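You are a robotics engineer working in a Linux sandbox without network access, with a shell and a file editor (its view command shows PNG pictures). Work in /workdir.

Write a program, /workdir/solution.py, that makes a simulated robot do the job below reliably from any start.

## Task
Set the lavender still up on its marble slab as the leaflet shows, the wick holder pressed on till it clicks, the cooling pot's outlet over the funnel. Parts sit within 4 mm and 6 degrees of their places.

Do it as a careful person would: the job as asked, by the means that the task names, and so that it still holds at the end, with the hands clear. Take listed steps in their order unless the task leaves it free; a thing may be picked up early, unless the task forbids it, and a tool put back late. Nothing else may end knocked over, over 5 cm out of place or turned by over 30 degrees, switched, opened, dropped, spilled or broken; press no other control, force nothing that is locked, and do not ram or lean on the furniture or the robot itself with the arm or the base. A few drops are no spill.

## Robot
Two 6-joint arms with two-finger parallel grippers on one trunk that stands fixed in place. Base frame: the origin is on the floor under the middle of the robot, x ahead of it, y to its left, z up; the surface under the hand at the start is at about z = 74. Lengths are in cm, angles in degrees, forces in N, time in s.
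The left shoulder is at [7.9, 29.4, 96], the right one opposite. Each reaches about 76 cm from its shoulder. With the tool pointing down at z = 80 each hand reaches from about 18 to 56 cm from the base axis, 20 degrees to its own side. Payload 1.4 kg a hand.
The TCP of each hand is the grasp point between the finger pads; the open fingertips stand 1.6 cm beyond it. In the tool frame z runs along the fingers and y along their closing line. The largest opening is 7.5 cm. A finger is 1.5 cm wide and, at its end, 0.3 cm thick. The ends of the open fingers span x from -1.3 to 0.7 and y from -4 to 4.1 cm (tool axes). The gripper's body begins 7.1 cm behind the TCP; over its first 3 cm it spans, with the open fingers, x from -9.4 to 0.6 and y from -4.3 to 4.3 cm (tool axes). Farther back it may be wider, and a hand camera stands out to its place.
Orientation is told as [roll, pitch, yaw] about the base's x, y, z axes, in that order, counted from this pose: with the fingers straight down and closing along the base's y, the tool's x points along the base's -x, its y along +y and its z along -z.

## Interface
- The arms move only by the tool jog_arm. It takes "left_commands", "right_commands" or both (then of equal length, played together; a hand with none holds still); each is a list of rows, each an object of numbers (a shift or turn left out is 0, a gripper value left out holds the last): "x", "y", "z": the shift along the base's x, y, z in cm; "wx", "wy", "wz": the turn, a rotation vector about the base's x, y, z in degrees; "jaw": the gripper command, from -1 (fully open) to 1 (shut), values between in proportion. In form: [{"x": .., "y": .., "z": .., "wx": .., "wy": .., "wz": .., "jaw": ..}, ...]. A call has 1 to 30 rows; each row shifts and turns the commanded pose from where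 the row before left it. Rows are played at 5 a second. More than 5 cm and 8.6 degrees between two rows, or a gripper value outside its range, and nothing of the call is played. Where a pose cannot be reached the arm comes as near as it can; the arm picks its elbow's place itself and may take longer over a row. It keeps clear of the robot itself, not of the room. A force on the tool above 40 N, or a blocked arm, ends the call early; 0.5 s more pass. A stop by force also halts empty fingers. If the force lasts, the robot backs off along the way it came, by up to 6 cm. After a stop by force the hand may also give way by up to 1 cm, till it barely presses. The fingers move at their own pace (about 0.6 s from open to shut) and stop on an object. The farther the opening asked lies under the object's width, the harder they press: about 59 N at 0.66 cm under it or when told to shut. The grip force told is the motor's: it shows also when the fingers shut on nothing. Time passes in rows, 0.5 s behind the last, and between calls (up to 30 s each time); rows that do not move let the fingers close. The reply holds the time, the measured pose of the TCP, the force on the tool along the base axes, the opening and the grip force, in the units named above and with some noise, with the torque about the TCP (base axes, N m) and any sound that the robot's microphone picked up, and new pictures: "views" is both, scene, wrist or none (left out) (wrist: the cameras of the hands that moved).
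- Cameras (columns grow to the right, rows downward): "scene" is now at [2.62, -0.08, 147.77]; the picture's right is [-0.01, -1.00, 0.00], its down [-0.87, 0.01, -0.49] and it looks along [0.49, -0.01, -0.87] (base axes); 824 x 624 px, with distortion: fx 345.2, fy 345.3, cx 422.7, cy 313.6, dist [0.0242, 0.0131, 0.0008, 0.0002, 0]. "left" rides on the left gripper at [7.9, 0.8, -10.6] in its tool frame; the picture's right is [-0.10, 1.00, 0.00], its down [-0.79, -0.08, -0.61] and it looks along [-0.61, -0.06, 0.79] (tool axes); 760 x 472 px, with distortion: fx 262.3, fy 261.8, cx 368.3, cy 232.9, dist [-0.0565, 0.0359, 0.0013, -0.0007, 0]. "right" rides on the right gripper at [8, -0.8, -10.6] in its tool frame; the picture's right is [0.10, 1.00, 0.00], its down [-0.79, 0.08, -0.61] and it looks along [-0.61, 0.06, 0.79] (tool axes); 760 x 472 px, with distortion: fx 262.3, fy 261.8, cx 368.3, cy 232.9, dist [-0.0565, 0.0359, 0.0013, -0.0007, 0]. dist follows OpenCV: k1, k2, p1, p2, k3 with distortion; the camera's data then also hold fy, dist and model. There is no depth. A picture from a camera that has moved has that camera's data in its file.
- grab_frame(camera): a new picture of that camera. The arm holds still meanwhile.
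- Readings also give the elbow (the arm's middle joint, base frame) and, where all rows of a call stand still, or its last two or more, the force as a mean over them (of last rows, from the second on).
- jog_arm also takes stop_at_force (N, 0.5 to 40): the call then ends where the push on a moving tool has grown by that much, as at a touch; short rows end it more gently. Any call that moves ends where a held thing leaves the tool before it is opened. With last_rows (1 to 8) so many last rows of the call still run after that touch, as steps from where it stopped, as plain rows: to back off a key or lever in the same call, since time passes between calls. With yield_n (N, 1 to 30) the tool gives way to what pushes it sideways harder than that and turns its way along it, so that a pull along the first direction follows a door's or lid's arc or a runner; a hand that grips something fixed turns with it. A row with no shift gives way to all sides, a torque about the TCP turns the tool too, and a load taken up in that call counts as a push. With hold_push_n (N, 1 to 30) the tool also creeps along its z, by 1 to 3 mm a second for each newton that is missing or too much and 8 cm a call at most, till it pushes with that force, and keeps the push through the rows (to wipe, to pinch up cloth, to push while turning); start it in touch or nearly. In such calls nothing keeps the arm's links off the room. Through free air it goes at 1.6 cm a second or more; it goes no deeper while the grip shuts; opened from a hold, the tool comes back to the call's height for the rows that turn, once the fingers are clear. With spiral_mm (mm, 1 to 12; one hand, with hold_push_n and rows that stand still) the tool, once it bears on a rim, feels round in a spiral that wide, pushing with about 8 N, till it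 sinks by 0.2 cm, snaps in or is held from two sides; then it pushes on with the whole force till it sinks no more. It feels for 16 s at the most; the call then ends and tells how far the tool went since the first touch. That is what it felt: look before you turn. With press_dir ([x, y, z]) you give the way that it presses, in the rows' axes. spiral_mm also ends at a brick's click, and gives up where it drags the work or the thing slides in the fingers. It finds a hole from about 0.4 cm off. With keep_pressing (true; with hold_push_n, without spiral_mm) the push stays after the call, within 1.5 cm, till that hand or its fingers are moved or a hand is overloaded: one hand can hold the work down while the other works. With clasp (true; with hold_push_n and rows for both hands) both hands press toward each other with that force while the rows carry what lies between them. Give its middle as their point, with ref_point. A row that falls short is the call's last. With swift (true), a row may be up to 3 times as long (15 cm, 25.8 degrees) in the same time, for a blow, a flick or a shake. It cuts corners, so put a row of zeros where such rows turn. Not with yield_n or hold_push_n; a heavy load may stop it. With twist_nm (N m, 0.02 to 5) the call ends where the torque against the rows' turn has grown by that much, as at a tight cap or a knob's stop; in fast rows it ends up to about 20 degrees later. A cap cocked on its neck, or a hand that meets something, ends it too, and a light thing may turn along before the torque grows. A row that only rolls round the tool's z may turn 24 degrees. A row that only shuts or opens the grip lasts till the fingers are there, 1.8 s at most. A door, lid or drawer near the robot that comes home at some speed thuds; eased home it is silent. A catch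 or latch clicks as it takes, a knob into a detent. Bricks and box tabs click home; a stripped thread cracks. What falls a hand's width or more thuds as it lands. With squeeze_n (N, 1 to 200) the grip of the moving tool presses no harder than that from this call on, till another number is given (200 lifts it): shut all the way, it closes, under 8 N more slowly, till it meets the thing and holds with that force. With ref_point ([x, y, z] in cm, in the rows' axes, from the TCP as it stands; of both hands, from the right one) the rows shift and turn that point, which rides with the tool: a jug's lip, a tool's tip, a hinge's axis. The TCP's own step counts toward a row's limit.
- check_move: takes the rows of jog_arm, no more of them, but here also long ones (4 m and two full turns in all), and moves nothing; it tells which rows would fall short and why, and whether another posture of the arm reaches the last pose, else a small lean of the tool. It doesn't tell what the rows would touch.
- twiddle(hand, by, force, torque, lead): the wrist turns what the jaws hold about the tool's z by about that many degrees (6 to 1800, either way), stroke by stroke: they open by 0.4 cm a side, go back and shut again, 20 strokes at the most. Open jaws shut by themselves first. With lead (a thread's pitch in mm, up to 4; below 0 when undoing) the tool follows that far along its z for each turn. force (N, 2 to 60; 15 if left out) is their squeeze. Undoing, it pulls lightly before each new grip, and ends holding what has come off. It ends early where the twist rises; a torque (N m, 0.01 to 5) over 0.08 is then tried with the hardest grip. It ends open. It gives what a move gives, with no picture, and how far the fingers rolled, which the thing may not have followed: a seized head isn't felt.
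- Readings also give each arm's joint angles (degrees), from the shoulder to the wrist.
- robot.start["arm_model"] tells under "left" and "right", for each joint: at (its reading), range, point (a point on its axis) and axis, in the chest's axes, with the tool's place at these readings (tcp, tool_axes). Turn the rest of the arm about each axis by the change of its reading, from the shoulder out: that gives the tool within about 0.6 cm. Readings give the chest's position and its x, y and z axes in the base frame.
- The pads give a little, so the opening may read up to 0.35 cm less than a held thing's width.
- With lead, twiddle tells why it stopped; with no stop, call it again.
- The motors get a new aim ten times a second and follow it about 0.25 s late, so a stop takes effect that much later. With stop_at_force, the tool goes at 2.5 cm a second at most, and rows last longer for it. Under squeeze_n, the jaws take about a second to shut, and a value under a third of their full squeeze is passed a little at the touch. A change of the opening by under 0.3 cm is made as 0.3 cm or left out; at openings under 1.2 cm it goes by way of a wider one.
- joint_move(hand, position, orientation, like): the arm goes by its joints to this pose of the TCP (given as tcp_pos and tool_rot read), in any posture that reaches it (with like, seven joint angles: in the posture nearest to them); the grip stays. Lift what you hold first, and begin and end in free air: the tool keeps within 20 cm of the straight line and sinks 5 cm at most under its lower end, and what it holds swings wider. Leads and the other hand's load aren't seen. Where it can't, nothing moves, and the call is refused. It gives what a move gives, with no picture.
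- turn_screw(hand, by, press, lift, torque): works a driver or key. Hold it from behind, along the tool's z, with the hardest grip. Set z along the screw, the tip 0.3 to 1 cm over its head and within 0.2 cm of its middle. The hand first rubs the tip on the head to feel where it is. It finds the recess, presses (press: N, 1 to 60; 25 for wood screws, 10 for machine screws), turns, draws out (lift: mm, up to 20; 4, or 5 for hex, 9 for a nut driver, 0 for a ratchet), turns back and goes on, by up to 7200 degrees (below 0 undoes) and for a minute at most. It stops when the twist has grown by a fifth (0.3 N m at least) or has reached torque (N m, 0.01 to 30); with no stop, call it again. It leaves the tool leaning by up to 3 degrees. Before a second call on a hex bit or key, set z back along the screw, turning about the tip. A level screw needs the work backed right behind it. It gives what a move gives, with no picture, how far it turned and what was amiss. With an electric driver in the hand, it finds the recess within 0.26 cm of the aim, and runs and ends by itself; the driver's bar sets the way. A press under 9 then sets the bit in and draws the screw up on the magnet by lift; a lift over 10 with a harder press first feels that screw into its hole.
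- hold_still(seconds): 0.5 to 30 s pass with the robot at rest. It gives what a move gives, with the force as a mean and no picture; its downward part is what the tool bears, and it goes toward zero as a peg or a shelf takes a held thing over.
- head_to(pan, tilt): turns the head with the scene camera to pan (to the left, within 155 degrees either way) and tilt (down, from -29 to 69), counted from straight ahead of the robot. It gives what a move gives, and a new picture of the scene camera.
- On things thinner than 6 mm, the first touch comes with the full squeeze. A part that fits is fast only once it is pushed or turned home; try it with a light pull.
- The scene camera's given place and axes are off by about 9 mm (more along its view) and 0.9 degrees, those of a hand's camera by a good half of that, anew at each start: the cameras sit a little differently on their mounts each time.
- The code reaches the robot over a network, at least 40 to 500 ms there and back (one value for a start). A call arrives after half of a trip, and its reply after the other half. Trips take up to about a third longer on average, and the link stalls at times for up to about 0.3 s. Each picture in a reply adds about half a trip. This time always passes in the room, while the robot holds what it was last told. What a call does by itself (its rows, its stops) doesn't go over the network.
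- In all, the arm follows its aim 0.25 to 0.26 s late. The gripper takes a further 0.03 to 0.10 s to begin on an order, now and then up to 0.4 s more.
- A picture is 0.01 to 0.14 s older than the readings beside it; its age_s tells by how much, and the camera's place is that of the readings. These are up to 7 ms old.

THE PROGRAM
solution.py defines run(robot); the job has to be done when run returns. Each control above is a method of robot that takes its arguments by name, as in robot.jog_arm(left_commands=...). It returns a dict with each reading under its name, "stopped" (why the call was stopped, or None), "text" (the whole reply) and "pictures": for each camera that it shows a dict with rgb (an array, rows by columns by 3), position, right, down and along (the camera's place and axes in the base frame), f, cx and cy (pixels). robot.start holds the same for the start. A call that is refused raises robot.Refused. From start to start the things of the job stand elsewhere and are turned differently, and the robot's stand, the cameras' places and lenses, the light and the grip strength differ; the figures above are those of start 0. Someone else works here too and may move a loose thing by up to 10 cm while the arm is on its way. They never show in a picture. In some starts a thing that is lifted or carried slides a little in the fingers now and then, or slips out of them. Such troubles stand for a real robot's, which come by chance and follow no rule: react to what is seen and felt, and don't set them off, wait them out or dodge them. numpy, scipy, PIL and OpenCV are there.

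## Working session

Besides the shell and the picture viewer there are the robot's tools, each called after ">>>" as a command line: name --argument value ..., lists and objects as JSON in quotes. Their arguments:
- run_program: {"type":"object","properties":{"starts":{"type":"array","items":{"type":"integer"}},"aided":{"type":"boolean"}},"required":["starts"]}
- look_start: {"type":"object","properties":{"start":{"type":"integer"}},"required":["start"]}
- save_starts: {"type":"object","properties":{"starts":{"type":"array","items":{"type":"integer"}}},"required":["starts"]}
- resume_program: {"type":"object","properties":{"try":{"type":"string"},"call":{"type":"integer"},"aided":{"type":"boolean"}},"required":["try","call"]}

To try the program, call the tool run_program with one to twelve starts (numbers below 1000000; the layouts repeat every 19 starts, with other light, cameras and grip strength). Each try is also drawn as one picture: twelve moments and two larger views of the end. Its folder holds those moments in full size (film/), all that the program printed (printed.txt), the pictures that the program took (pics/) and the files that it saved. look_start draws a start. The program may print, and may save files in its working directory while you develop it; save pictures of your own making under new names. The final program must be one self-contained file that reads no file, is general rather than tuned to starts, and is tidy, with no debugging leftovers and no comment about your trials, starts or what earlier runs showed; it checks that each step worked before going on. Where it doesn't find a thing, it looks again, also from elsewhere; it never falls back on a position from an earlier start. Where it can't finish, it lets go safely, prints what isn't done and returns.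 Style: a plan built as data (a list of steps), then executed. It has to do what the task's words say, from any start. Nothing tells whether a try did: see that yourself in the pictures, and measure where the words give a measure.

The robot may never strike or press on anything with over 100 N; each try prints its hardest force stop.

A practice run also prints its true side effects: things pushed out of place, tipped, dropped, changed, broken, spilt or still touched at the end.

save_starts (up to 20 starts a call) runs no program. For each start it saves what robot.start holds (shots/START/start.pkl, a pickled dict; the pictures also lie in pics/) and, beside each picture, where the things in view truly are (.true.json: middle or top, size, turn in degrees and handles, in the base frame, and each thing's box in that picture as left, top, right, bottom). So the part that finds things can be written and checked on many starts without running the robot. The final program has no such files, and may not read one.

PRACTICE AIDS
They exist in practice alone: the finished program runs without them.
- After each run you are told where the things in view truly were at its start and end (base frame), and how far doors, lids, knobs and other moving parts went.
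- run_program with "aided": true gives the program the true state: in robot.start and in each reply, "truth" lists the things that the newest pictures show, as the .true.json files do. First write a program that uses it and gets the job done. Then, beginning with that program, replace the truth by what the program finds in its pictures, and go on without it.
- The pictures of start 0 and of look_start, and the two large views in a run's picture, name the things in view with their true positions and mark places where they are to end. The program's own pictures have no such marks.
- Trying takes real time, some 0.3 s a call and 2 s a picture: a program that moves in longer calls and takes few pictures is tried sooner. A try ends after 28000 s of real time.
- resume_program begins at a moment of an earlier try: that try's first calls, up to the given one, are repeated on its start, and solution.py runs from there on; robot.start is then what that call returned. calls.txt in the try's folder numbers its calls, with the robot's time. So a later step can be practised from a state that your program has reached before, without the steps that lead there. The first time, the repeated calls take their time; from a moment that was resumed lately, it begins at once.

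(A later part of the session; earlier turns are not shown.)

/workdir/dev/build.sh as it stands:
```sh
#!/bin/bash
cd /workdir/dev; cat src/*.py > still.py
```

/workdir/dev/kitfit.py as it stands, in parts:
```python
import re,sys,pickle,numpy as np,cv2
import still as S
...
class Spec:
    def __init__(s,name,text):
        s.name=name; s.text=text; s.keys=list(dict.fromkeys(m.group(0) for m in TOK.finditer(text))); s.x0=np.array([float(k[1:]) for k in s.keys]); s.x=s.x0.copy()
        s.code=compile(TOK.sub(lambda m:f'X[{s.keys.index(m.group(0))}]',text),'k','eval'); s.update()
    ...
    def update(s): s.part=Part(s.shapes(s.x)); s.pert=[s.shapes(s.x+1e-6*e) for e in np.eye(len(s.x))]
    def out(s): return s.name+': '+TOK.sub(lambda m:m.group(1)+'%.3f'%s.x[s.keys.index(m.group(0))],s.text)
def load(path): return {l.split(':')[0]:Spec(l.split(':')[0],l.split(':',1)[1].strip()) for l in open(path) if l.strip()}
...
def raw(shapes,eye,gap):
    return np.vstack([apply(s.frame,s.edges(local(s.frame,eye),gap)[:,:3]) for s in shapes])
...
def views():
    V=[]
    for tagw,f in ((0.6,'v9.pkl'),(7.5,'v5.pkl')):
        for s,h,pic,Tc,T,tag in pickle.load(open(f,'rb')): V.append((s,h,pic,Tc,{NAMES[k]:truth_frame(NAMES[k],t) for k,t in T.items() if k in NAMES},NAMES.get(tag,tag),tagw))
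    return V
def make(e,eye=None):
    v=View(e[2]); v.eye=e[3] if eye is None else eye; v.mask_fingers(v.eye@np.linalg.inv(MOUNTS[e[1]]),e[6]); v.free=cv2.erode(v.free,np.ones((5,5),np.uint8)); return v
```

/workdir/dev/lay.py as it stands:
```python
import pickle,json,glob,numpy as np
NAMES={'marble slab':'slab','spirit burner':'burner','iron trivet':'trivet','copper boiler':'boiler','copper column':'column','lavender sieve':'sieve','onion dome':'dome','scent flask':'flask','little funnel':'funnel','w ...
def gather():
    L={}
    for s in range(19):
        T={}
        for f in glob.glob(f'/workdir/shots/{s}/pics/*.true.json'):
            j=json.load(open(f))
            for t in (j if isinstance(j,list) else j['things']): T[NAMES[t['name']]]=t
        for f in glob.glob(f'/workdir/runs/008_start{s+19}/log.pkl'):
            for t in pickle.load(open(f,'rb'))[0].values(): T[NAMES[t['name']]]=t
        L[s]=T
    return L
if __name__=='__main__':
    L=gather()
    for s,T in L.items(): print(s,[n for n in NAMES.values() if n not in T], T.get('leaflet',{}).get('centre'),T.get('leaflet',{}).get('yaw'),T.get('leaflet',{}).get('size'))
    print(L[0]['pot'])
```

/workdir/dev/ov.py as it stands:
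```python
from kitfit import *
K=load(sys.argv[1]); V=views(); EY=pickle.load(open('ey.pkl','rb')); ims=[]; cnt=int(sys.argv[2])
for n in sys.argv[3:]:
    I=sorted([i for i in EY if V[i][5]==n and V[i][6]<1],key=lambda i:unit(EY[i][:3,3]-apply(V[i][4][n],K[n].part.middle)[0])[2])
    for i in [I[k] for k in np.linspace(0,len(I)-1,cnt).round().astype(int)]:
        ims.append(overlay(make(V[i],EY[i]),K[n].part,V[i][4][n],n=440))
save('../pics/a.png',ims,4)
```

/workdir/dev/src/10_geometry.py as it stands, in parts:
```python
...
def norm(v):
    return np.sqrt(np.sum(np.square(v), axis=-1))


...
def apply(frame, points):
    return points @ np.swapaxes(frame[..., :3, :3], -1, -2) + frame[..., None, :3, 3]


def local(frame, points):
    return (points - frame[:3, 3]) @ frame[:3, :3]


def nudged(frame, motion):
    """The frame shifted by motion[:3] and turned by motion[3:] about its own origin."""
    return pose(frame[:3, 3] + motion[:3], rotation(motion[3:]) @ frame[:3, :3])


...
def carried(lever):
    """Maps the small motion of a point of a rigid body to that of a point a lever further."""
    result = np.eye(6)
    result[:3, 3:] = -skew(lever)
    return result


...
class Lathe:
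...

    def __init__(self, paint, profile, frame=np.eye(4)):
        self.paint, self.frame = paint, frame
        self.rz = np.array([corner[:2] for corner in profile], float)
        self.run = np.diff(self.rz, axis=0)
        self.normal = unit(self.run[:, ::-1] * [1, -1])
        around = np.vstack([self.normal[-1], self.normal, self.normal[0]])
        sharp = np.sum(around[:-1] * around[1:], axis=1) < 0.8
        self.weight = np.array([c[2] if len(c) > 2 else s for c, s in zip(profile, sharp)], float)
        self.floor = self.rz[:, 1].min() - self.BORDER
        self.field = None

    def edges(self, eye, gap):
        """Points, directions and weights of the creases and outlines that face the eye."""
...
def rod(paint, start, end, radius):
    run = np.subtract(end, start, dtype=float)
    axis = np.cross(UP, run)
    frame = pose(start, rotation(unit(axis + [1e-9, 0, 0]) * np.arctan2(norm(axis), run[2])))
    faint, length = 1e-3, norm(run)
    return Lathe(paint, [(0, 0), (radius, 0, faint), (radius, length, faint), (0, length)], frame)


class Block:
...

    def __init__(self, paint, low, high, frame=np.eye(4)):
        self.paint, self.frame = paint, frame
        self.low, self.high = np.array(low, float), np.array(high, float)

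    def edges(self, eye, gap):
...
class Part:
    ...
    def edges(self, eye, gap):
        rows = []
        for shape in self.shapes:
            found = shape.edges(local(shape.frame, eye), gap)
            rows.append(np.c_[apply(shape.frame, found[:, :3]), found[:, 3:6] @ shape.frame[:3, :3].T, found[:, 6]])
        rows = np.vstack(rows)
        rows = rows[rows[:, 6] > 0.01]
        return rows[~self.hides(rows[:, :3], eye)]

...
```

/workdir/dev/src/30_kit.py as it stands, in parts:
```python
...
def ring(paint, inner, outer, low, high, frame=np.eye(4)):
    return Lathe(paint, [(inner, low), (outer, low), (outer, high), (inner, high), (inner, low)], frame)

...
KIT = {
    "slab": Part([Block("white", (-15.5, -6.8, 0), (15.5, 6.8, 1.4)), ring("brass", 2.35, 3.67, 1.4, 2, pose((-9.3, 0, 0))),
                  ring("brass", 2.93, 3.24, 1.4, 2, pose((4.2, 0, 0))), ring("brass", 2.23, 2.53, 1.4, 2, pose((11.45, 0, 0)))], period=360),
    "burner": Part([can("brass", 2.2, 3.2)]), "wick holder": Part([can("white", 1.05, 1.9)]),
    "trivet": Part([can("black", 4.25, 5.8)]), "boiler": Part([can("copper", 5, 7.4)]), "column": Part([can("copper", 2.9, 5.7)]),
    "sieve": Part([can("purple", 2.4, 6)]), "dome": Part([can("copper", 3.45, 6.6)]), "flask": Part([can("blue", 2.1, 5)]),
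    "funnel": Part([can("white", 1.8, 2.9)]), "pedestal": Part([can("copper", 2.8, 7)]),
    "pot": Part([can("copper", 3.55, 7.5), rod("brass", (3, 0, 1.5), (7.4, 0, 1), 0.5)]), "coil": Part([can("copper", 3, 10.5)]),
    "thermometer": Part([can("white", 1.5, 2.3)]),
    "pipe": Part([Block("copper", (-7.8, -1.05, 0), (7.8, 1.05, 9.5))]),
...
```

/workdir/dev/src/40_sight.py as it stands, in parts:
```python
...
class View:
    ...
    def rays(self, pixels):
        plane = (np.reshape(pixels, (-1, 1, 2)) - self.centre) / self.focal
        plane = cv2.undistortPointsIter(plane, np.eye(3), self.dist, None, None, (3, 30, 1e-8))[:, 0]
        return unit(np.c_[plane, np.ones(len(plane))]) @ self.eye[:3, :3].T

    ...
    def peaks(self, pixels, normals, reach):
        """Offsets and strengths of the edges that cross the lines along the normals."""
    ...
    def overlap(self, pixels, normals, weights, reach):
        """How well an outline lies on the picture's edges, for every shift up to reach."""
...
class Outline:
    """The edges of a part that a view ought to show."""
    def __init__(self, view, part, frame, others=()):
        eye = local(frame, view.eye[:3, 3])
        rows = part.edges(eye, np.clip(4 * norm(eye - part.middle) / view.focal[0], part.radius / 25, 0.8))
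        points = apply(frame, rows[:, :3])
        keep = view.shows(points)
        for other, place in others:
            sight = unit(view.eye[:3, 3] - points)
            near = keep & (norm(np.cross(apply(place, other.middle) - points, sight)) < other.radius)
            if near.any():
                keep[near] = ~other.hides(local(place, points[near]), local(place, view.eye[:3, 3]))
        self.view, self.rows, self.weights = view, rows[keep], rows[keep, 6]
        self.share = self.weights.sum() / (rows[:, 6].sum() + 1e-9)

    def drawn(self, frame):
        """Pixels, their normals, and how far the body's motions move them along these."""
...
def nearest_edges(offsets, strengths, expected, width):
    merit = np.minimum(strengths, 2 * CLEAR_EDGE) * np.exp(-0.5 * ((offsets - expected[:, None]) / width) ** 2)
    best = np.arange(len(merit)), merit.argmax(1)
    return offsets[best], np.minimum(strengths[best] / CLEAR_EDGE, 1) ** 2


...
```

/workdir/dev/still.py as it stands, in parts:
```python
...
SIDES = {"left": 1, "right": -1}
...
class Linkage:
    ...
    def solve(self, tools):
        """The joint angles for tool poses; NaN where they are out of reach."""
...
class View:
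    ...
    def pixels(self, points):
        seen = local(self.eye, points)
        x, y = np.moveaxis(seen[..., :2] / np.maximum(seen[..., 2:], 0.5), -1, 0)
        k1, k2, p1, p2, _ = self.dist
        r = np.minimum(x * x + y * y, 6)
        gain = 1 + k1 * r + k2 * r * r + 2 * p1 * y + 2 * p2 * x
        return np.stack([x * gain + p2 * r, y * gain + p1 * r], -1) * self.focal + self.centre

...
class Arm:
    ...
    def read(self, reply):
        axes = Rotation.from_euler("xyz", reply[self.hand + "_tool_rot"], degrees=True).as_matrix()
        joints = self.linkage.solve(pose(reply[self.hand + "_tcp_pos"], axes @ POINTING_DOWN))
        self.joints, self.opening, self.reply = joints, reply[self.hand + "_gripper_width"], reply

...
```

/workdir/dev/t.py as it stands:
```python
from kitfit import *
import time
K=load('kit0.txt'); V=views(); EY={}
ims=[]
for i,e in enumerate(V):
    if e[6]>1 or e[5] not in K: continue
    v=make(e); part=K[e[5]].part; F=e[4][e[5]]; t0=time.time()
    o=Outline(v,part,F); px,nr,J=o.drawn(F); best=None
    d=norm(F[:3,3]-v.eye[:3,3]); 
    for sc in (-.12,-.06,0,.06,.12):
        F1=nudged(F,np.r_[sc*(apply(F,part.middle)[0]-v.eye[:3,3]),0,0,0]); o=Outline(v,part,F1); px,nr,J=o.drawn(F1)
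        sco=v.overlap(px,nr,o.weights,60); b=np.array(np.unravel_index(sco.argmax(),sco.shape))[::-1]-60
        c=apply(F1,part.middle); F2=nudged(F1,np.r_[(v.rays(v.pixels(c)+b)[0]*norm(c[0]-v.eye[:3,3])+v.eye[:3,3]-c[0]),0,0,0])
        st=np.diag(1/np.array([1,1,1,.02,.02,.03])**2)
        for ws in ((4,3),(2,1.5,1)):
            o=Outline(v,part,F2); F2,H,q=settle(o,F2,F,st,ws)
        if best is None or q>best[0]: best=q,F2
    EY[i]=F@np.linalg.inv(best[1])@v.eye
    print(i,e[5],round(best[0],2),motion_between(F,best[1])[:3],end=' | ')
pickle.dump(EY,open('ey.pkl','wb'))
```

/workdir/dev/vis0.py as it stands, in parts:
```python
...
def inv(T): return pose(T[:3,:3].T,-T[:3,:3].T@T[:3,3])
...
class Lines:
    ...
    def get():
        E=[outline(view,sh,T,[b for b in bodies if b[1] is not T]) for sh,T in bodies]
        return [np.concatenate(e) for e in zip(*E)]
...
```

View /workdir/pics/a.png

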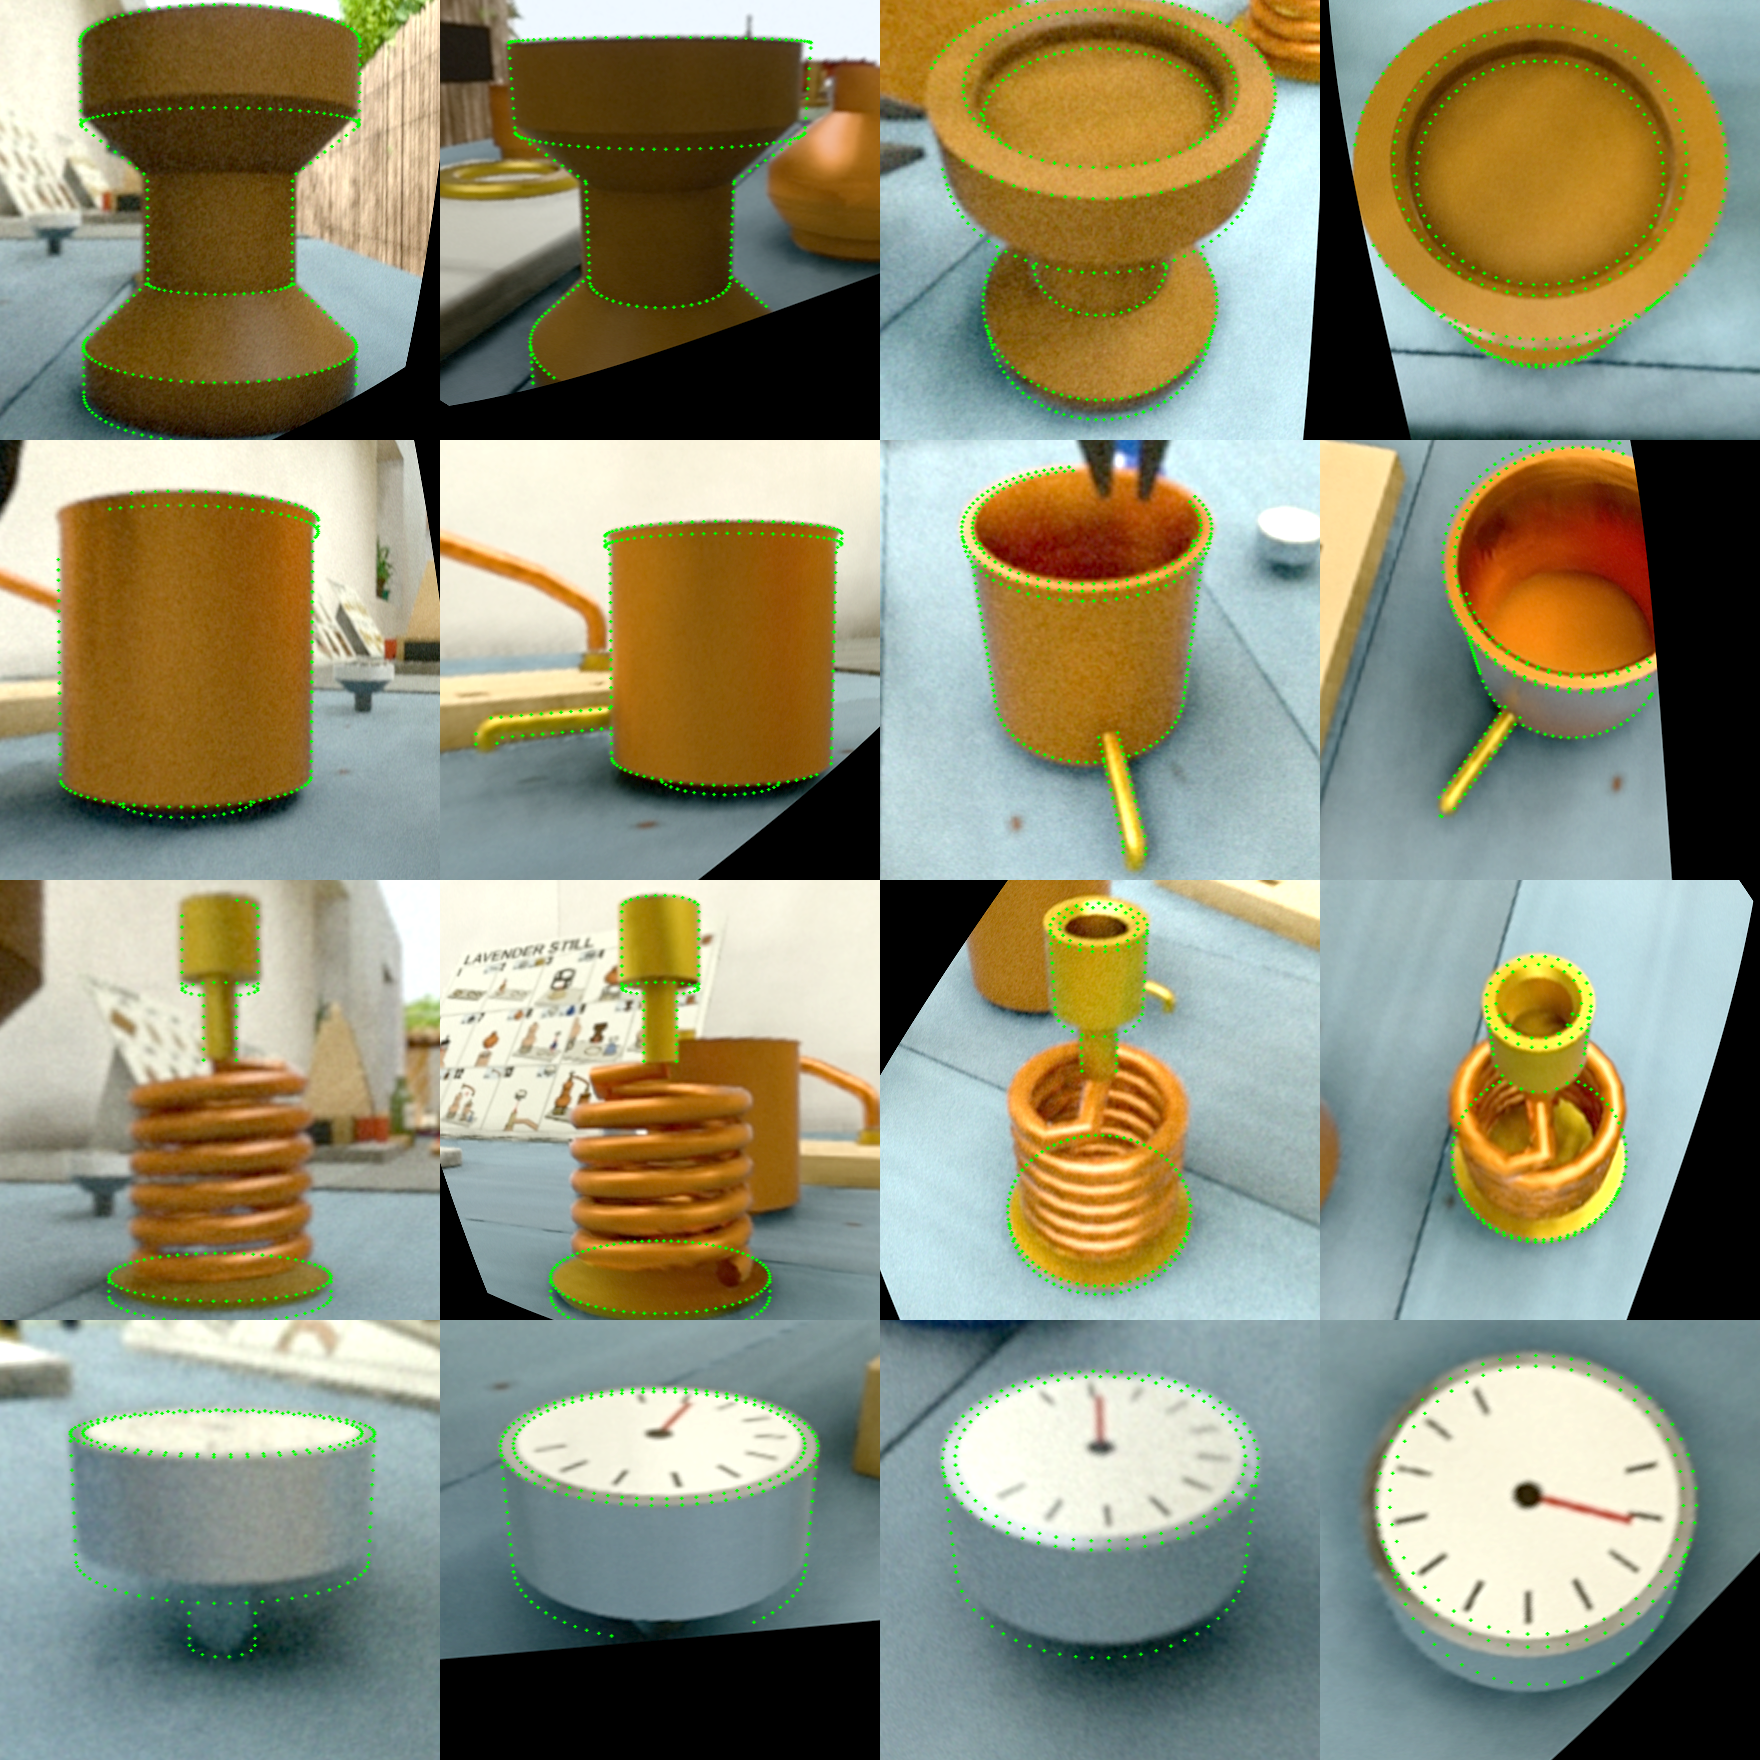

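```bash
cd /workdir/dev; export OMP_NUM_THREADS=1 OPENBLAS_NUM_THREADS=1; python - <<'E'
import re
s=open('src/10_geometry.py').read()
s=s.replace('''    def __init__(self, paint, profile, frame=np.eye(4)):
        self.paint, self.frame = paint, frame
        self.rz''','''    def __init__(self, paint, profile, frame=np.eye(4), clarity=1.0):
        self.paint, self.frame, self.clarity = paint, frame, clarity
        self.rz''')
s=s.replace('''    def __init__(self, paint, low, high, frame=np.eye(4)):
        self.paint, self.frame = paint, frame
''','''    def __init__(self, paint, low, high, frame=np.eye(4), clarity=1.0):
        self.paint, self.frame, self.clarity = paint, frame, clarity
''')
s=s.replace('''            rows.append(np.c_[apply(shape.frame, found[:, :3]), found[:, 3:6] @ shape.frame[:3, :3].T, found[:, 6]])''','''            rows.append(np.c_[apply(shape.frame, found[:, :3]), found[:, 3:6] @ shape.frame[:3, :3].T,
                              found[:, 6] * shape.clarity])''')
open('src/10_geometry.py','w').write(s)
k=open('kit0.txt').read().split('\n')
def sub(name,*pairs):
    for i,l in enumerate(k):
        if l.startswith(name+':'):
            for a,b in pairs:
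                assert a in l,(name,a); l=l.replace(a,b)
            k[i]=l
sub('sieve',('z2.6','z2.7'),('z4.7','z4.5'),('r0.6','r0.65'))
sub('dome',('r1.05','r1.15'),('z5.1','z5.0'),('r0.85','r0.95'),('r0.7','r0.72'),('(r2.6, z4.0)','(r2.55, z3.95)'),('(r3.45, z2.0)','(r3.45, z2.1)'))
sub('funnel',('r0.5,','r0.55,'),('z2.0','z2.05'))
sub('pedestal',('z5.4','z5.7'),('(r1.5, z4.4, 0)','(r1.55, z4.6, 0)'),('r1.5,','r1.55,'),('r2.2','r2.1'),('r2.0','r1.95'))
sub('pot',('(r3.4, z7.1, 0), (r3.55, z7.2, 0.3), (r3.55, z7.5), (r3.25, z7.5, 1)','(r3.4, z7.1, 0), (r3.52, z7.5, 1), (r3.2, z7.5, 1)'))
sub('coil',('z0.5','z0.2'),('z8.3','z8.55'),('r1.05','r1.1'),('r0.85','r0.9'),(', rod("copper"',', ring("copper", 1.6, 2.45, 0.3, 6.2, clarity=0), rod("brass"'))
sub('thermometer',('z1.0','z1.2'),('r0.35','r0.4'))
open('kit0.txt','w').write('\n'.join(k))
s=open('src/30_kit.py').read()
s=s.replace('high, frame=np.eye(4)):','high, frame=np.eye(4), clarity=1.0):').replace('(inner, low)], frame)','(inner, low)], frame, clarity)')
open('src/30_kit.py','w').write(s)
E
./build.sh; cat > kb.py <<'E'
from kitfit import *
from multiprocessing import Pool
K=load(sys.argv[1]); V=views(); EY=pickle.load(open('ey.pkl','rb')); names=list(K); off=dict(zip(names,np.cumsum([0]+[len(K[n].x) for n in names]))); NK=sum(len(K[n].x) for n in names)
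starts=[0,3,10]; PO={(s,n):NK+3*(a*len(names)+b) for a,s in enumerate(starts) for b,n in enumerate(names)}; N=NK+3*len(PO); dp=np.zeros(N)
def frame(s,n,F): d=dp[PO[s,n]:PO[s,n]+3]; return nudged(F,np.array([d[0],d[1],0,0,0,d[2]]))
def one(a):
    i,widths,full=a
    e=V[i]; v=make(e,EY.get(i)); B={n:(K[n].part,frame(e[0],n,F)) for n,F in e[4].items() if n in K}
    occ={n:(S.KIT[n],F) for n,F in e[4].items() if n not in K and n!='pipe'}
    O={}
    for n,(p,F) in B.items():
        if norm(apply(F,p.middle)[0]-v.eye[:3,3])>(45 if n=='slab' else 38): continue
        o=Outline(v,p,F,[b for m,b in {**B,**occ}.items() if m!=n])
        if len(o.rows)>10: O[n]=o
    if not O: return None
    for w in widths:
        D={n:o.drawn(B[n][1]) for n,o in O.items()}; P=np.vstack([d[0] for d in D.values()]); Nn=np.vstack([d[1] for d in D.values()]); W=np.concatenate([o.weights for o in O.values()])
        J=np.vstack([-D[n][2]@carried(B[n][1][:3,3]-v.eye[:3,3]) for n in O]); of,st=v.peaks(P,Nn,int(2*w+2)); d=np.zeros(6); pr=np.diag(1/np.array([.5,.5,.5,.02,.02,.02])**2)
        for _ in range(4):
            r,c=nearest_edges(of,st,J@d,w); tr=W*c/(1+((r-J@d)/(.6*w))**2)**2; d=np.linalg.solve((J.T*tr)@J/w**2+pr,(J.T*tr)@r/w**2)
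        v.eye=nudged(v.eye,d)
    q=tr.sum()/W.sum()
    if not full or q<.3: return i,v.eye,q,0,0,{}
    A=np.zeros((len(P),N)); k=0; res=r-J@d; stat={}
    for n,o in O.items():
        F=B[n][1]; m=len(o.rows); pull=D[n][2][:,:3]@F[:3,:3]; A[k:k+m,PO[e[0],n]:PO[e[0],n]+3]=D[n][2][:,[0,1,5]]
        # match the rows with the unhidden raw edge points
        eye=o.eye; gap=o.gap; X=raw(K[n].part.shapes,eye,gap); from scipy.spatial import cKDTree
        idx=cKDTree(X).query(o.rows[:,:3])[1]
        for j,sh in enumerate(K[n].pert):
            Y=raw(sh,eye,gap)
            if Y.shape==X.shape: A[k:k+m,off[n]+j]=np.clip((((Y-X)[idx]/1e-6)*pull).sum(1),-60,60)
        stat[n]=np.array([tr[k:k+m].sum(),W[k:k+m].sum()]); k+=m
    Hc=np.linalg.inv((J.T*tr)@J+pr*.1); C=(A.T*tr)@J
    return i,v.eye,q,(A.T*tr)@A-C@Hc@C.T,(A.T*tr)@res-C@Hc@((J.T*tr)@res),stat
def init(i):
    e=V[i]; v=make(e); O=[(Outline(v,K[n].part,F),F) for n,F in e[4].items() if n in K and norm(F[:3,3]-v.eye[:3,3])<45]; O=[(o,F) for o,F in O if len(o.rows)>10]
    if not O: return None
    D=[o.drawn(F) for o,F in O]; P=np.vstack([d[0] for d in D]); sc=v.overlap(P,np.vstack([d[1] for d in D]),np.concatenate([o.weights for o,F in O]),25)
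    b=np.array(np.unravel_index(sc.argmax(),sc.shape))[::-1]-25; a,c=v.rays(np.array([P.mean(0),P.mean(0)+b])); return nudged(v.eye,np.r_[0,0,0,np.cross(c,a)])
if os.path.exists('dp.pkl'): dp[NK:]=pickle.load(open('dp.pkl','rb'))
if len(EY)<100:
    with Pool(2) as p:
        I=[i for i in range(len(V)) if i not in EY]
        for i,T in zip(I,p.map(init,I)):
            if T is not None: EY[i]=T
    with Pool(2) as p:
        for r in p.map(one,[(i,(8,5,3,2),False) for i in EY]):
            if r: EY[r[0]]=r[1]
for w in eval(sys.argv[3]):
    with Pool(2) as p: R=[r for r in p.map(one,[(i,(2*w,w*1.4,w),True) for i in EY if V[i][5]!='slab' or i%3==0]) if r]
    H=sum(r[3] for r in R); g=sum(r[4] for r in R); stat={n:sum(r[5].get(n,0) for r in R) for n in names}
    for r in R: EY[r[0]]=r[1]
    x=np.r_[np.concatenate([K[n].x-K[n].x0 for n in names]),dp[NK:]]; pr=1/np.r_[np.full(NK,.02),np.tile([.01,.01,.003],len(PO))]**2*.1
    d=np.linalg.solve(H+np.diag(pr),g-pr*x); dp[NK:]+=d[NK:]
    for n in names: K[n].x+=d[off[n]:off[n]+len(K[n].x)]; K[n].update()
    print(w,'q',np.percentile([r[2] for r in R],[5,25,50,75]),'bad',[r[0] for r in R if r[2]<.3],{n[:4]:round(float(s[0]/s[1]),2) for n,s in stat.items()},flush=True)
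sd=np.sqrt(np.diag(np.linalg.inv(H+np.diag(pr))))*3
for n in names: print(n,' '.join(f'{k}>{x:.2f}'+('?' if s>.04 else '') for k,x,s in zip(K[n].keys,K[n].x,sd[off[n]:])))
open(sys.argv[2],'w').write('\n'.join(K[n].out() for n in names)); pickle.dump(EY,open('ey.pkl','wb')); pickle.dump(dp[NK:],open('dp.pkl','wb'))
E
sed -i 's/^import re,sys/import os,re,sys/' kitfit.py
python - <<'E'
s=open('/workdir/dev/src/40_sight.py').read()
s=s.replace('''        eye = local(frame, view.eye[:3, 3])
        rows = part.edges(eye, np.clip(4 * norm(eye - part.middle) / view.focal[0], part.radius / 25, 0.8))
''','''        self.eye = local(frame, view.eye[:3, 3])
        self.gap = np.clip(4 * norm(self.eye - part.middle) / view.focal[0], part.radius / 25, 0.8)
        rows = part.edges(self.eye, self.gap)
''')
open('/workdir/dev/src/40_sight.py','w').write(s)
E
./build.sh; python t.py >/dev/null; time python kb.py kit0.txt kit1.txt "(2,2,1.5,1.5,1,1)"
```

```text
2 q [0.38 0.52 0.58 0.62] bad [15, 45] {'slab': 0.57, 'burn': 0.52, 'wick': 0.67, 'triv': 0.57, 'boil': 0.49, 'colu': 0.35, 'siev': 0.6, 'dome': 0.47, 'flas': 0.49, 'funn': 0.68, 'pede': 0.58, 'pot': 0.64, 'coil': 0.55, 'ther': 0.62}
2 q [0.4  0.55 0.62 0.66] bad [15, 45] {'slab': 0.6, 'burn': 0.57, 'wick': 0.72, 'triv': 0.59, 'boil': 0.53, 'colu': 0.39, 'siev': 0.64, 'dome': 0.51, 'flas': 0.53, 'funn': 0.75, 'pede': 0.64, 'pot': 0.7, 'coil': 0.59, 'ther': 0.63}
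1.5 q [0.35 0.5  0.57 0.6 ] bad [15, 45] {'slab': 0.54, 'burn': 0.55, 'wick': 0.68, 'triv': 0.53, 'boil': 0.51, 'colu': 0.36, 'siev': 0.61, 'dome': 0.46, 'flas': 0.48, 'funn': 0.71, 'pede': 0.62, 'pot': 0.65, 'coil': 0.55, 'ther': 0.57}
1.5 q [0.36 0.52 0.58 0.62] bad [15, 19, 45] {'slab': 0.55, 'burn': 0.59, 'wick': 0.68, 'triv': 0.54, 'boil': 0.54, 'colu': 0.38, 'siev': 0.62, 'dome': 0.48, 'flas': 0.5, 'funn': 0.72, 'pede': 0.64, 'pot': 0.65, 'coil': 0.57, 'ther': 0.57}
1 q [0.29 0.43 0.49 0.52] bad [15, 19, 38, 45, 46, 96, 97, 98, 111, 213] {'slab': 0.45, 'burn': 0.51, 'wick': 0.59, 'triv': 0.46, 'boil': 0.47, 'colu': 0.37, 'siev': 0.54, 'dome': 0.39, 'flas': 0.41, 'funn': 0.62, 'pede': 0.57, 'pot': 0.55, 'coil': 0.48, 'ther': 0.48}
1 q [0.29 0.44 0.49 0.52] bad [15, 19, 38, 45, 46, 96, 97, 98, 111, 213] {'slab': 0.45, 'burn': 0.52, 'wick': 0.59, 'triv': 0.47, 'boil': 0.48, 'colu': 0.38, 'siev': 0.54, 'dome': 0.4, 'flas': 0.41, 'funn': 0.62, 'pede': 0.58, 'pot': 0.55, 'coil': 0.48, 'ther': 0.48}
slab a15.5>15.47 a6.8>6.76 z1.4>1.29 r2.35>2.41 r3.67>3.60 z2.0>1.91 a9.3>9.31 r2.93>2.97 r3.24>3.21 z2.01>1.93 a4.2>4.22 r2.23>2.27 r2.53>2.52 z2.02>1.92 a11.45>11.43
burner r2.2>2.20 z1.9>1.98 r1.6>1.74? z2.3>2.32? r0.5>0.49 z2.55>2.51? z3.1>3.10 r0.42>0.46 z3.2>3.20?
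wick holder r1.05>1.05 z1.3>1.26 r0.33>0.34 z1.9>1.87
trivet r3.8>3.81 r4.25>4.25 z0.9>0.89 r3.81>3.83 z4.9>4.81 z5.8>5.73 r3.75>3.82 a0.75>0.69 r4.05>4.15
boiler r3.65>3.65? z0.7>0.69 r4.2>4.43 r5.0>4.93 z2.2>2.09? z3.3>3.18? r4.3>4.13? z4.8>4.74? r2.95>2.91 z5.8>5.56 z7.4>7.34 r2.7>2.66 r2.55>2.53 z7.1>7.03?
column r2.45>2.36 z0.9>0.99 r2.9>2.89 z5.7>5.67 r2.7>2.65 r2.55>2.58? z5.4>5.40?
sieve r2.4>2.41 z2.7>2.71 r0.3>0.30 z4.5>4.52 r0.65>0.64 z6.0>5.93
dome r2.45>2.34 z0.8>0.89? r2.9>2.88 r3.45>3.40 z2.1>2.02? z2.8>2.74 r2.55>2.51? z3.95>3.89? r1.15>1.15 z5.0>4.93 z6.6>6.55 r0.95>0.89 r0.72>0.70? z6.3>6.32?
flask r2.1>2.09 z2.5>2.36 r0.9>0.92 z3.5>3.46 z5.0>4.94 r0.72>0.72 r0.62>0.61 z4.8>4.85?
funnel r0.55>0.55 z1.0>0.91? r1.8>1.81 z2.05>2.03 z2.9>2.84 r1.5>1.47
pedestal r2.8>2.77 z1.0>0.90 r1.55>1.57 z2.2>2.13 z4.6>4.36 z5.7>5.53 z7.0>6.93 r2.1>2.20 r1.95>2.06 z6.75>6.73? z6.3>6.35
pot r1.9>1.89? z0.7>0.51 r3.4>3.41 z7.1>7.12? r3.52>3.52 z7.5>7.43 r3.2>3.21 r3.1>3.18? z7.2>7.20? z2.0>1.95? a7.1>7.11? z1.8>1.75? r0.3>0.26 a7.11>7.14? z1.2>1.20?
coil r3.0>3.00 z0.2>0.20 z8.55>8.36 r1.1>1.14 z10.5>10.43 r0.9>0.88 r0.7>0.72? z10.2>10.15? r0.45>0.47
thermometer r0.4>0.31? z1.2>1.15 r1.5>1.50 z2.3>2.26 r1.38>1.36
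real	1m16.171s
user	2m18.877s
sys	0m4.882s
```

```bash
cd /workdir/dev; export OMP_NUM_THREADS=1 OPENBLAS_NUM_THREADS=1; python - <<'E'
import re
top={'burner':3.2,'wick holder':1.9,'trivet':5.8,'boiler':7.4,'column':5.7,'sieve':6.0,'dome':6.6,'flask':5.0,'funnel':2.9,'pedestal':7.0,'pot':7.5,'coil':10.5,'thermometer':2.3,'slab':2.0}
out=[]
for l in open('kit1.txt'):
    n=l.split(':')[0]
    def f(m):
        z=float(m.group(1))+.06
        return '%.1f'%top[n] if abs(z-top[n])<.069 else 'z%.3f'%z
    out.append(re.sub(r'\bz(\d+\.\d+)',f,l.strip()).replace(', 0, 0.5)',', 0, 0.3)'))
open('kit2.txt','w').write('\n'.join(out))
E
time python kb.py kit2.txt kit3.txt "(1.5,1.2,1,1,.8)" | tail -15; python ov.py kit3.txt 4 burner boiler column dome
```

```text
0.8 q [0.31 0.39 0.45 0.49] bad [15, 19, 38, 45, 59, 96, 97, 98] {'slab': 0.4, 'burn': 0.5, 'wick': 0.55, 'triv': 0.43, 'boil': 0.49, 'colu': 0.37, 'siev': 0.49, 'dome': 0.37, 'flas': 0.36, 'funn': 0.57, 'pede': 0.54, 'pot': 0.49, 'coil': 0.45, 'ther': 0.44}
slab a15.471>15.47 a6.760>6.76 z1.346>1.33 r2.407>2.43 r3.602>3.57 a9.307>9.30 r2.973>3.00 r3.213>3.21 a4.218>4.22 r2.273>2.29 r2.516>2.51 a11.429>11.43
burner r2.197>2.20 z2.042>2.07 r1.742>1.80? z2.383>2.39 r0.487>0.49 z2.571>2.57? r0.458>0.49
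wick holder r1.053>1.05 z1.324>1.30 r0.336>0.34
trivet r3.808>3.84 r4.253>4.25 z0.949>0.97 r3.833>3.85 z4.867>4.84 r3.817>3.87 a0.687>0.68 r4.150>4.17
boiler r3.655>3.60? z0.752>0.77 r4.425>4.50 r4.929>4.93 z2.150>2.17? z3.236>3.22? r4.132>4.10? z4.799>4.76? r2.907>2.91 z5.620>5.57 r2.659>2.66 r2.534>2.54 z7.087>7.04?
column r2.361>2.32 z1.050>1.15 r2.889>2.90 r2.648>2.65 r2.583>2.63? z5.462>5.46?
sieve r2.408>2.41 z2.773>2.78 r0.297>0.30 z4.580>4.59 r0.644>0.64
dome r2.345>2.30? z0.945>1.01 r2.877>2.89 r3.396>3.39 z2.082>2.07? z2.798>2.78 r2.512>2.51? z3.950>3.94? r1.149>1.15 z4.994>4.99 r0.889>0.88 r0.696>0.70? z6.379>6.41?
flask r2.093>2.10 z2.419>2.41 r0.918>0.93 z3.519>3.52 r0.720>0.72 r0.608>0.62 z4.913>4.94?
funnel r0.551>0.55 z0.968>0.95 r1.809>1.81 z2.092>2.09 r1.475>1.48
pedestal r2.774>2.77 z0.956>0.96 r1.573>1.57 z2.186>2.19 z4.419>4.41 z5.595>5.60 r2.199>2.22 r2.057>2.07 z6.790>6.80? z6.411>6.42
pot r1.893>1.88? z0.570>0.58 r3.406>3.41 z7.180>7.20? r3.524>3.52 r3.206>3.21 r3.185>3.20? z7.258>7.26? z2.011>2.01? a7.105>7.10? z1.807>1.80? r0.262>0.26 a7.142>7.17? z1.262>1.26?
coil r2.999>3.01 z0.259>0.29 z8.420>8.42 r1.140>1.14 r0.882>0.88 r0.725>0.73? z10.206>10.19? r0.471>0.48
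thermometer r0.314>0.29? z1.214>1.20 r1.497>1.49 r1.355>1.35
real	0m42.121s
user	1m19.697s
sys	0m1.442s
```

View /workdir/pics/a.png

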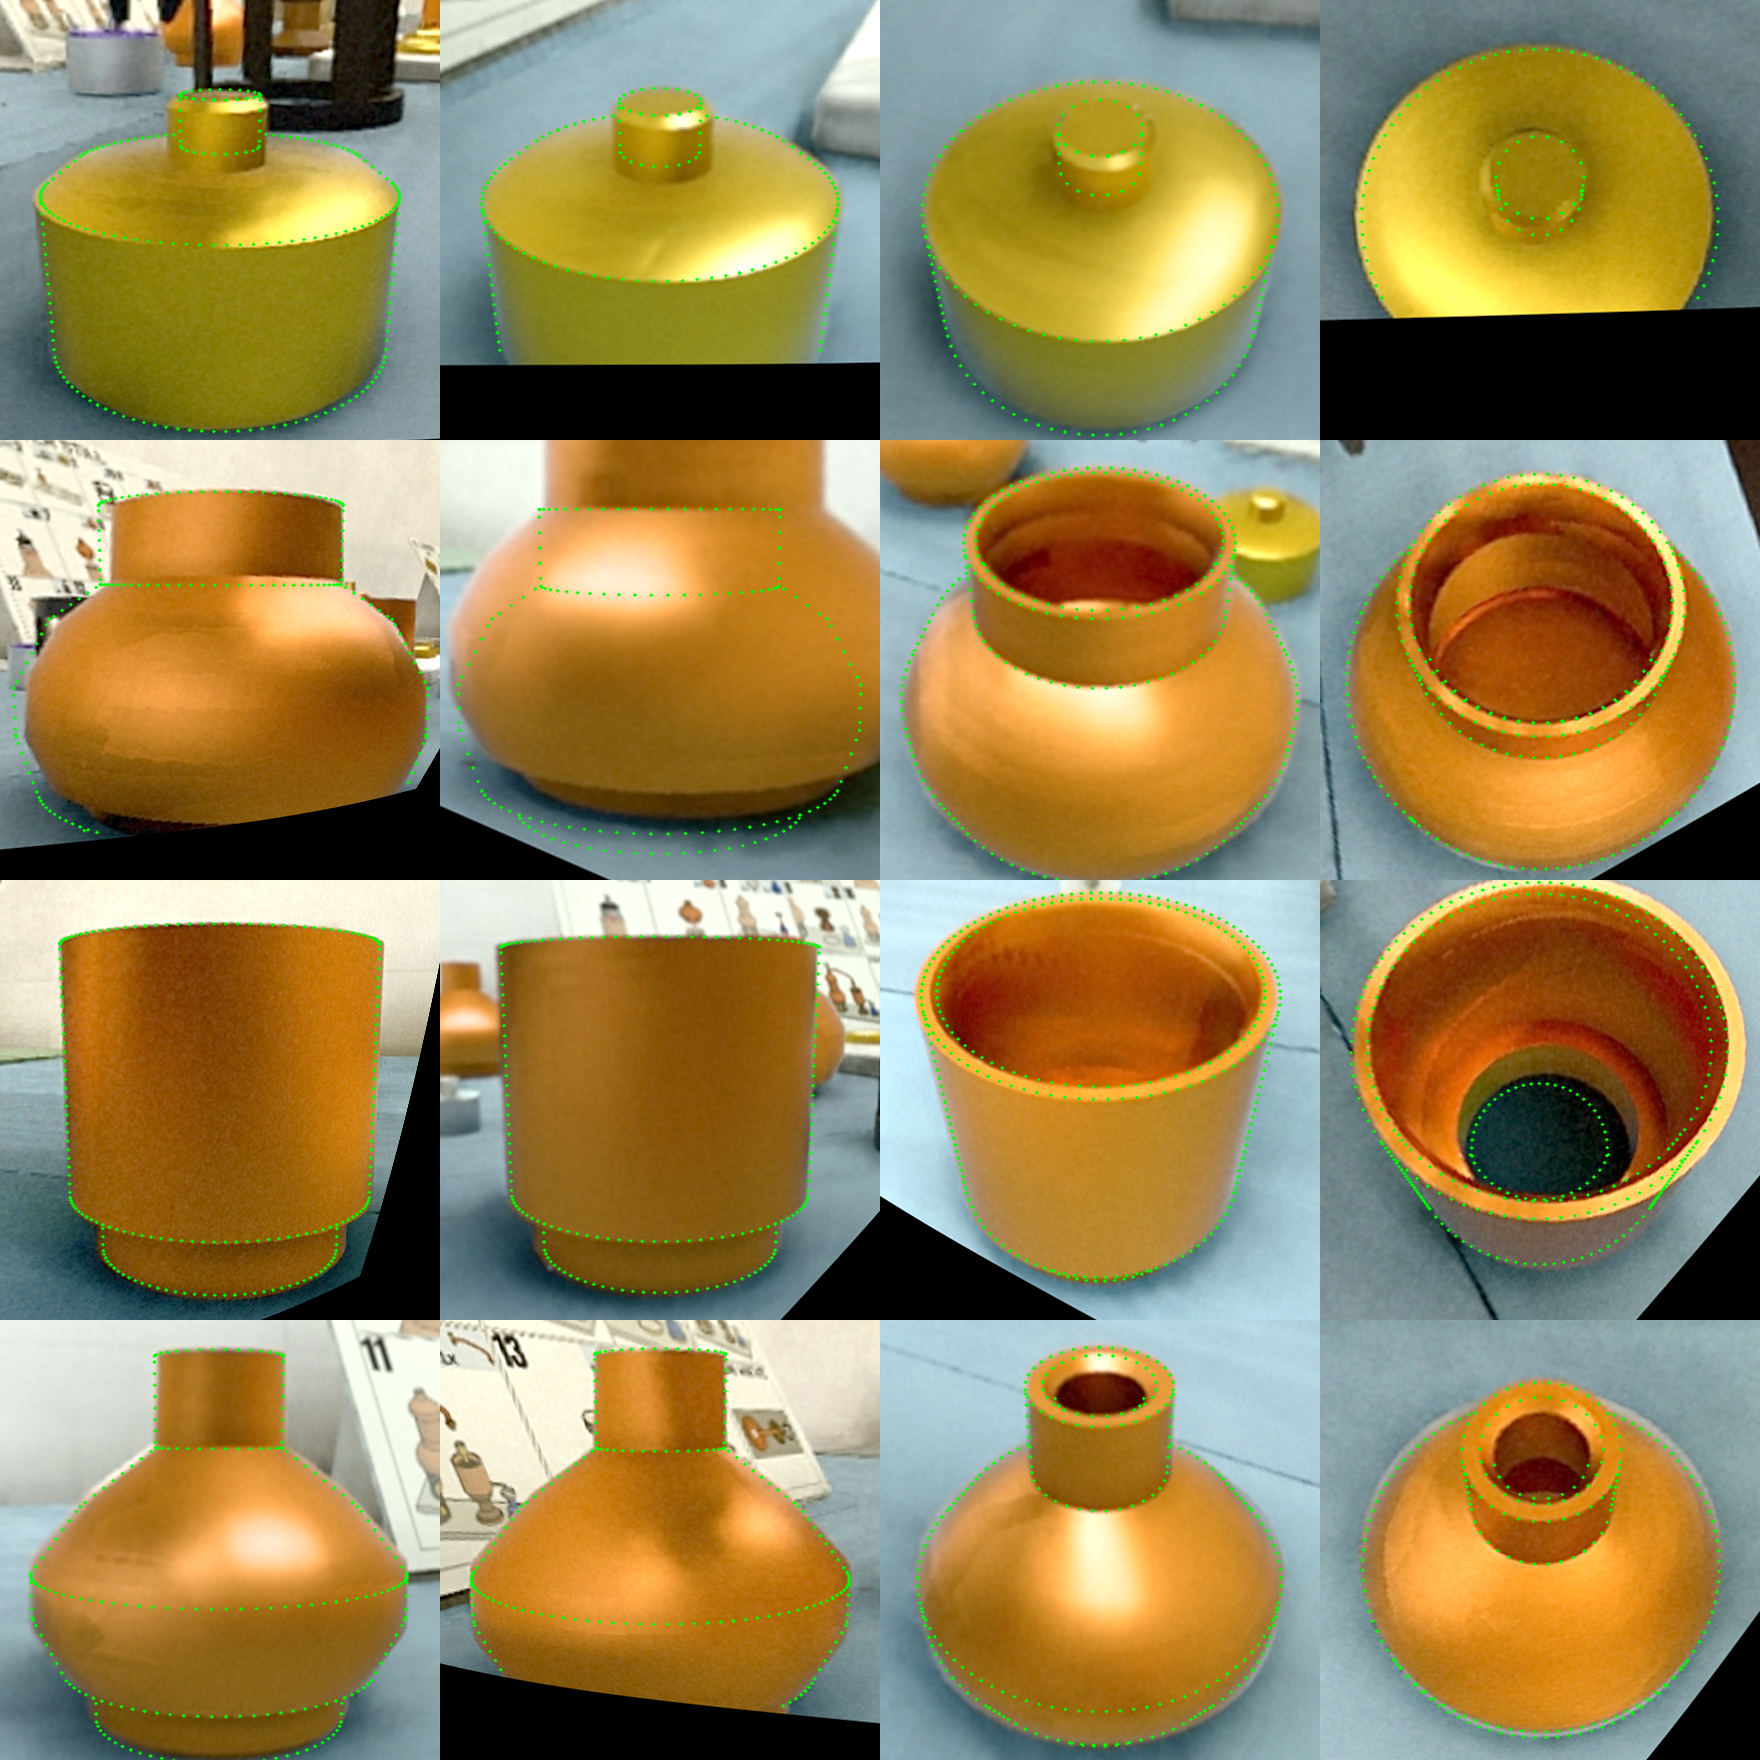

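```bash
cd /workdir/dev; export OMP_NUM_THREADS=1 OPENBLAS_NUM_THREADS=1; cat > lens.py <<'E'
from kitfit import *
from multiprocessing import Pool
K=load('kit3.txt'); V=views(); EY=pickle.load(open('ey.pkl','rb')); names=list(K)
def job(key):
    I=[i for i in EY if V[i][:2]==key and i not in (15,19,38,45,59,96,97,98)]; N=8+3*len(names); x=np.zeros(N); E={i:EY[i] for i in I}; log=[]
    VS={i:make(V[i],E[i]) for i in I}; base={i:(v.focal.copy(),v.centre.copy(),v.dist.copy()) for i,v in VS.items()}
    def setl(i,x): v=VS[i]; v.focal=base[i][0]+x[:2]; v.centre=base[i][1]+x[2:4]; v.dist=base[i][2]+np.r_[x[4:8],0]
    for w in (2,2,1.5,1.5,1,1,1):
        H=np.zeros((N,N)); g=np.zeros(N); qs=[]
        for i in I:
            v=VS[i]; setl(i,x); B={}
            for n,F in V[i][4].items():
                if n in K: d=x[8+3*names.index(n):][:3]; B[n]=(K[n].part,nudged(F,np.array([d[0],d[1],0,0,0,d[2]])))
            O={n:Outline(v,p,F,[b for m,b in B.items() if m!=n]) for n,(p,F) in B.items() if norm(F[:3,3]-v.eye[:3,3])<50}; O={n:o for n,o in O.items() if len(o.rows)>10}
            if not O: continue
            for _ in range(2):
                D={n:o.drawn(B[n][1]) for n,o in O.items()}; P=np.vstack([d[0] for d in D.values()]); Nn=np.vstack([d[1] for d in D.values()]); W=np.concatenate([o.weights for o in O.values()])
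                J=np.vstack([-D[n][2]@carried(B[n][1][:3,3]-v.eye[:3,3]) for n in O]); of,st=v.peaks(P,Nn,int(2*w+2)); d=np.zeros(6); pr=np.diag(1/np.array([.5,.5,.5,.02,.02,.02])**2)
                for _ in range(4):
                    r,c=nearest_edges(of,st,J@d,w); tr=W*c/(1+((r-J@d)/(.6*w))**2)**2; d=np.linalg.solve((J.T*tr)@J+pr,(J.T*tr)@r)
                v.eye=nudged(v.eye,d)
            X=np.vstack([apply(B[n][1],o.rows[:,:3]) for n,o in O.items()]); A=np.zeros((len(P),N)); p0=v.pixels(X)
            for j in range(8): setl(i,x+1e-5*np.eye(N)[j]); A[:,j]=((v.pixels(X)-p0)*Nn).sum(1)/1e-5
            k=0
            for n,o in O.items(): A[k:k+len(o.rows),8+3*names.index(n):][:,:3]=D[n][2][:,[0,1,5]]; k+=len(o.rows)
            res=r-J@d; Hc=np.linalg.inv((J.T*tr)@J+pr*.1); C=(A.T*tr)@J; H+=(A.T*tr)@A-C@Hc@C.T; g+=(A.T*tr)@res-C@Hc@((J.T*tr)@res); qs.append(tr.sum()/W.sum())
        pr=1/np.r_[3,3,3,3,.02,.01,.002,.002,np.tile([.03,.03,.01],len(names))]**2; x+=np.linalg.solve(H+np.diag(pr),g-pr*x); log.append(np.median(qs))
    return key,len(I),np.array(log),x[:4],x[4:8]*1e3,base[I[0]],np.sqrt(np.diag(np.linalg.inv(H+np.diag(pr))))[:4]
with Pool(2) as p:
    for r in p.map(job,[(s,h) for s in (0,3,10) for h in SIDES],1): print(*r)
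E
time python lens.py
```

```text
(0, 'left') 68 [0.67 0.69 0.63 0.63 0.53 0.53 0.53] [-0.02 -0.22 -0.28 -0.02] [ 0.53 -0.21  0.41  0.35] (array([262.3, 261.8]), array([368.3, 232.9]), array([-0.06,  0.04,  0.  , -0.  ,  0.  ])) [0.12 0.13 0.1  0.14]
(0, 'right') 70 [0.64 0.66 0.59 0.59 0.48 0.48 0.49] [-0.46 -0.58 -0.1  -0.02] [ 0.95 -0.63  0.35  0.52] (array([262.3, 261.8]), array([368.3, 232.9]), array([-0.06,  0.04,  0.  , -0.  ,  0.  ])) [0.14 0.15 0.14 0.18]
(3, 'left') 35 [0.64 0.65 0.58 0.58 0.47 0.47 0.46] [-0.22 -1.11 -0.61  0.33] [ 0.06 -0.57  0.24 -0.41] (array([262.3, 261.8]), array([368.3, 232.9]), array([-0.06,  0.04,  0.  , -0.  ,  0.  ])) [0.17 0.19 0.19 0.27]
(3, 'right') 35 [0.57 0.58 0.49 0.49 0.38 0.38 0.38] [-0.62 -1.71 -0.   -0.3 ] [-0.97 -1.08 -0.14 -0.4 ] (array([262.3, 261.8]), array([368.3, 232.9]), array([-0.06,  0.04,  0.  , -0.  ,  0.  ])) [0.22 0.27 0.22 0.32]
(10, 'left') 22 [0.68 0.69 0.61 0.61 0.5  0.51 0.51] [0.16 0.07 0.05 0.3 ] [-2.13  0.42  0.19  0.96] (array([262.3, 261.8]), array([368.3, 232.9]), array([-0.06,  0.04,  0.  , -0.  ,  0.  ])) [0.24 0.29 0.21 0.37]
(10, 'right') 22 [0.67 0.67 0.6  0.6  0.49 0.49 0.49] [-0.23  0.07 -0.1   0.22] [-0.49  0.2   1.18  0.68] (array([262.3, 261.8]), array([368.3, 232.9]), array([-0.06,  0.04,  0.  , -0.  ,  0.  ])) [0.23 0.23 0.19 0.36]
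real	0m36.874s
user	1m7.843s
sys	0m0.877s
```

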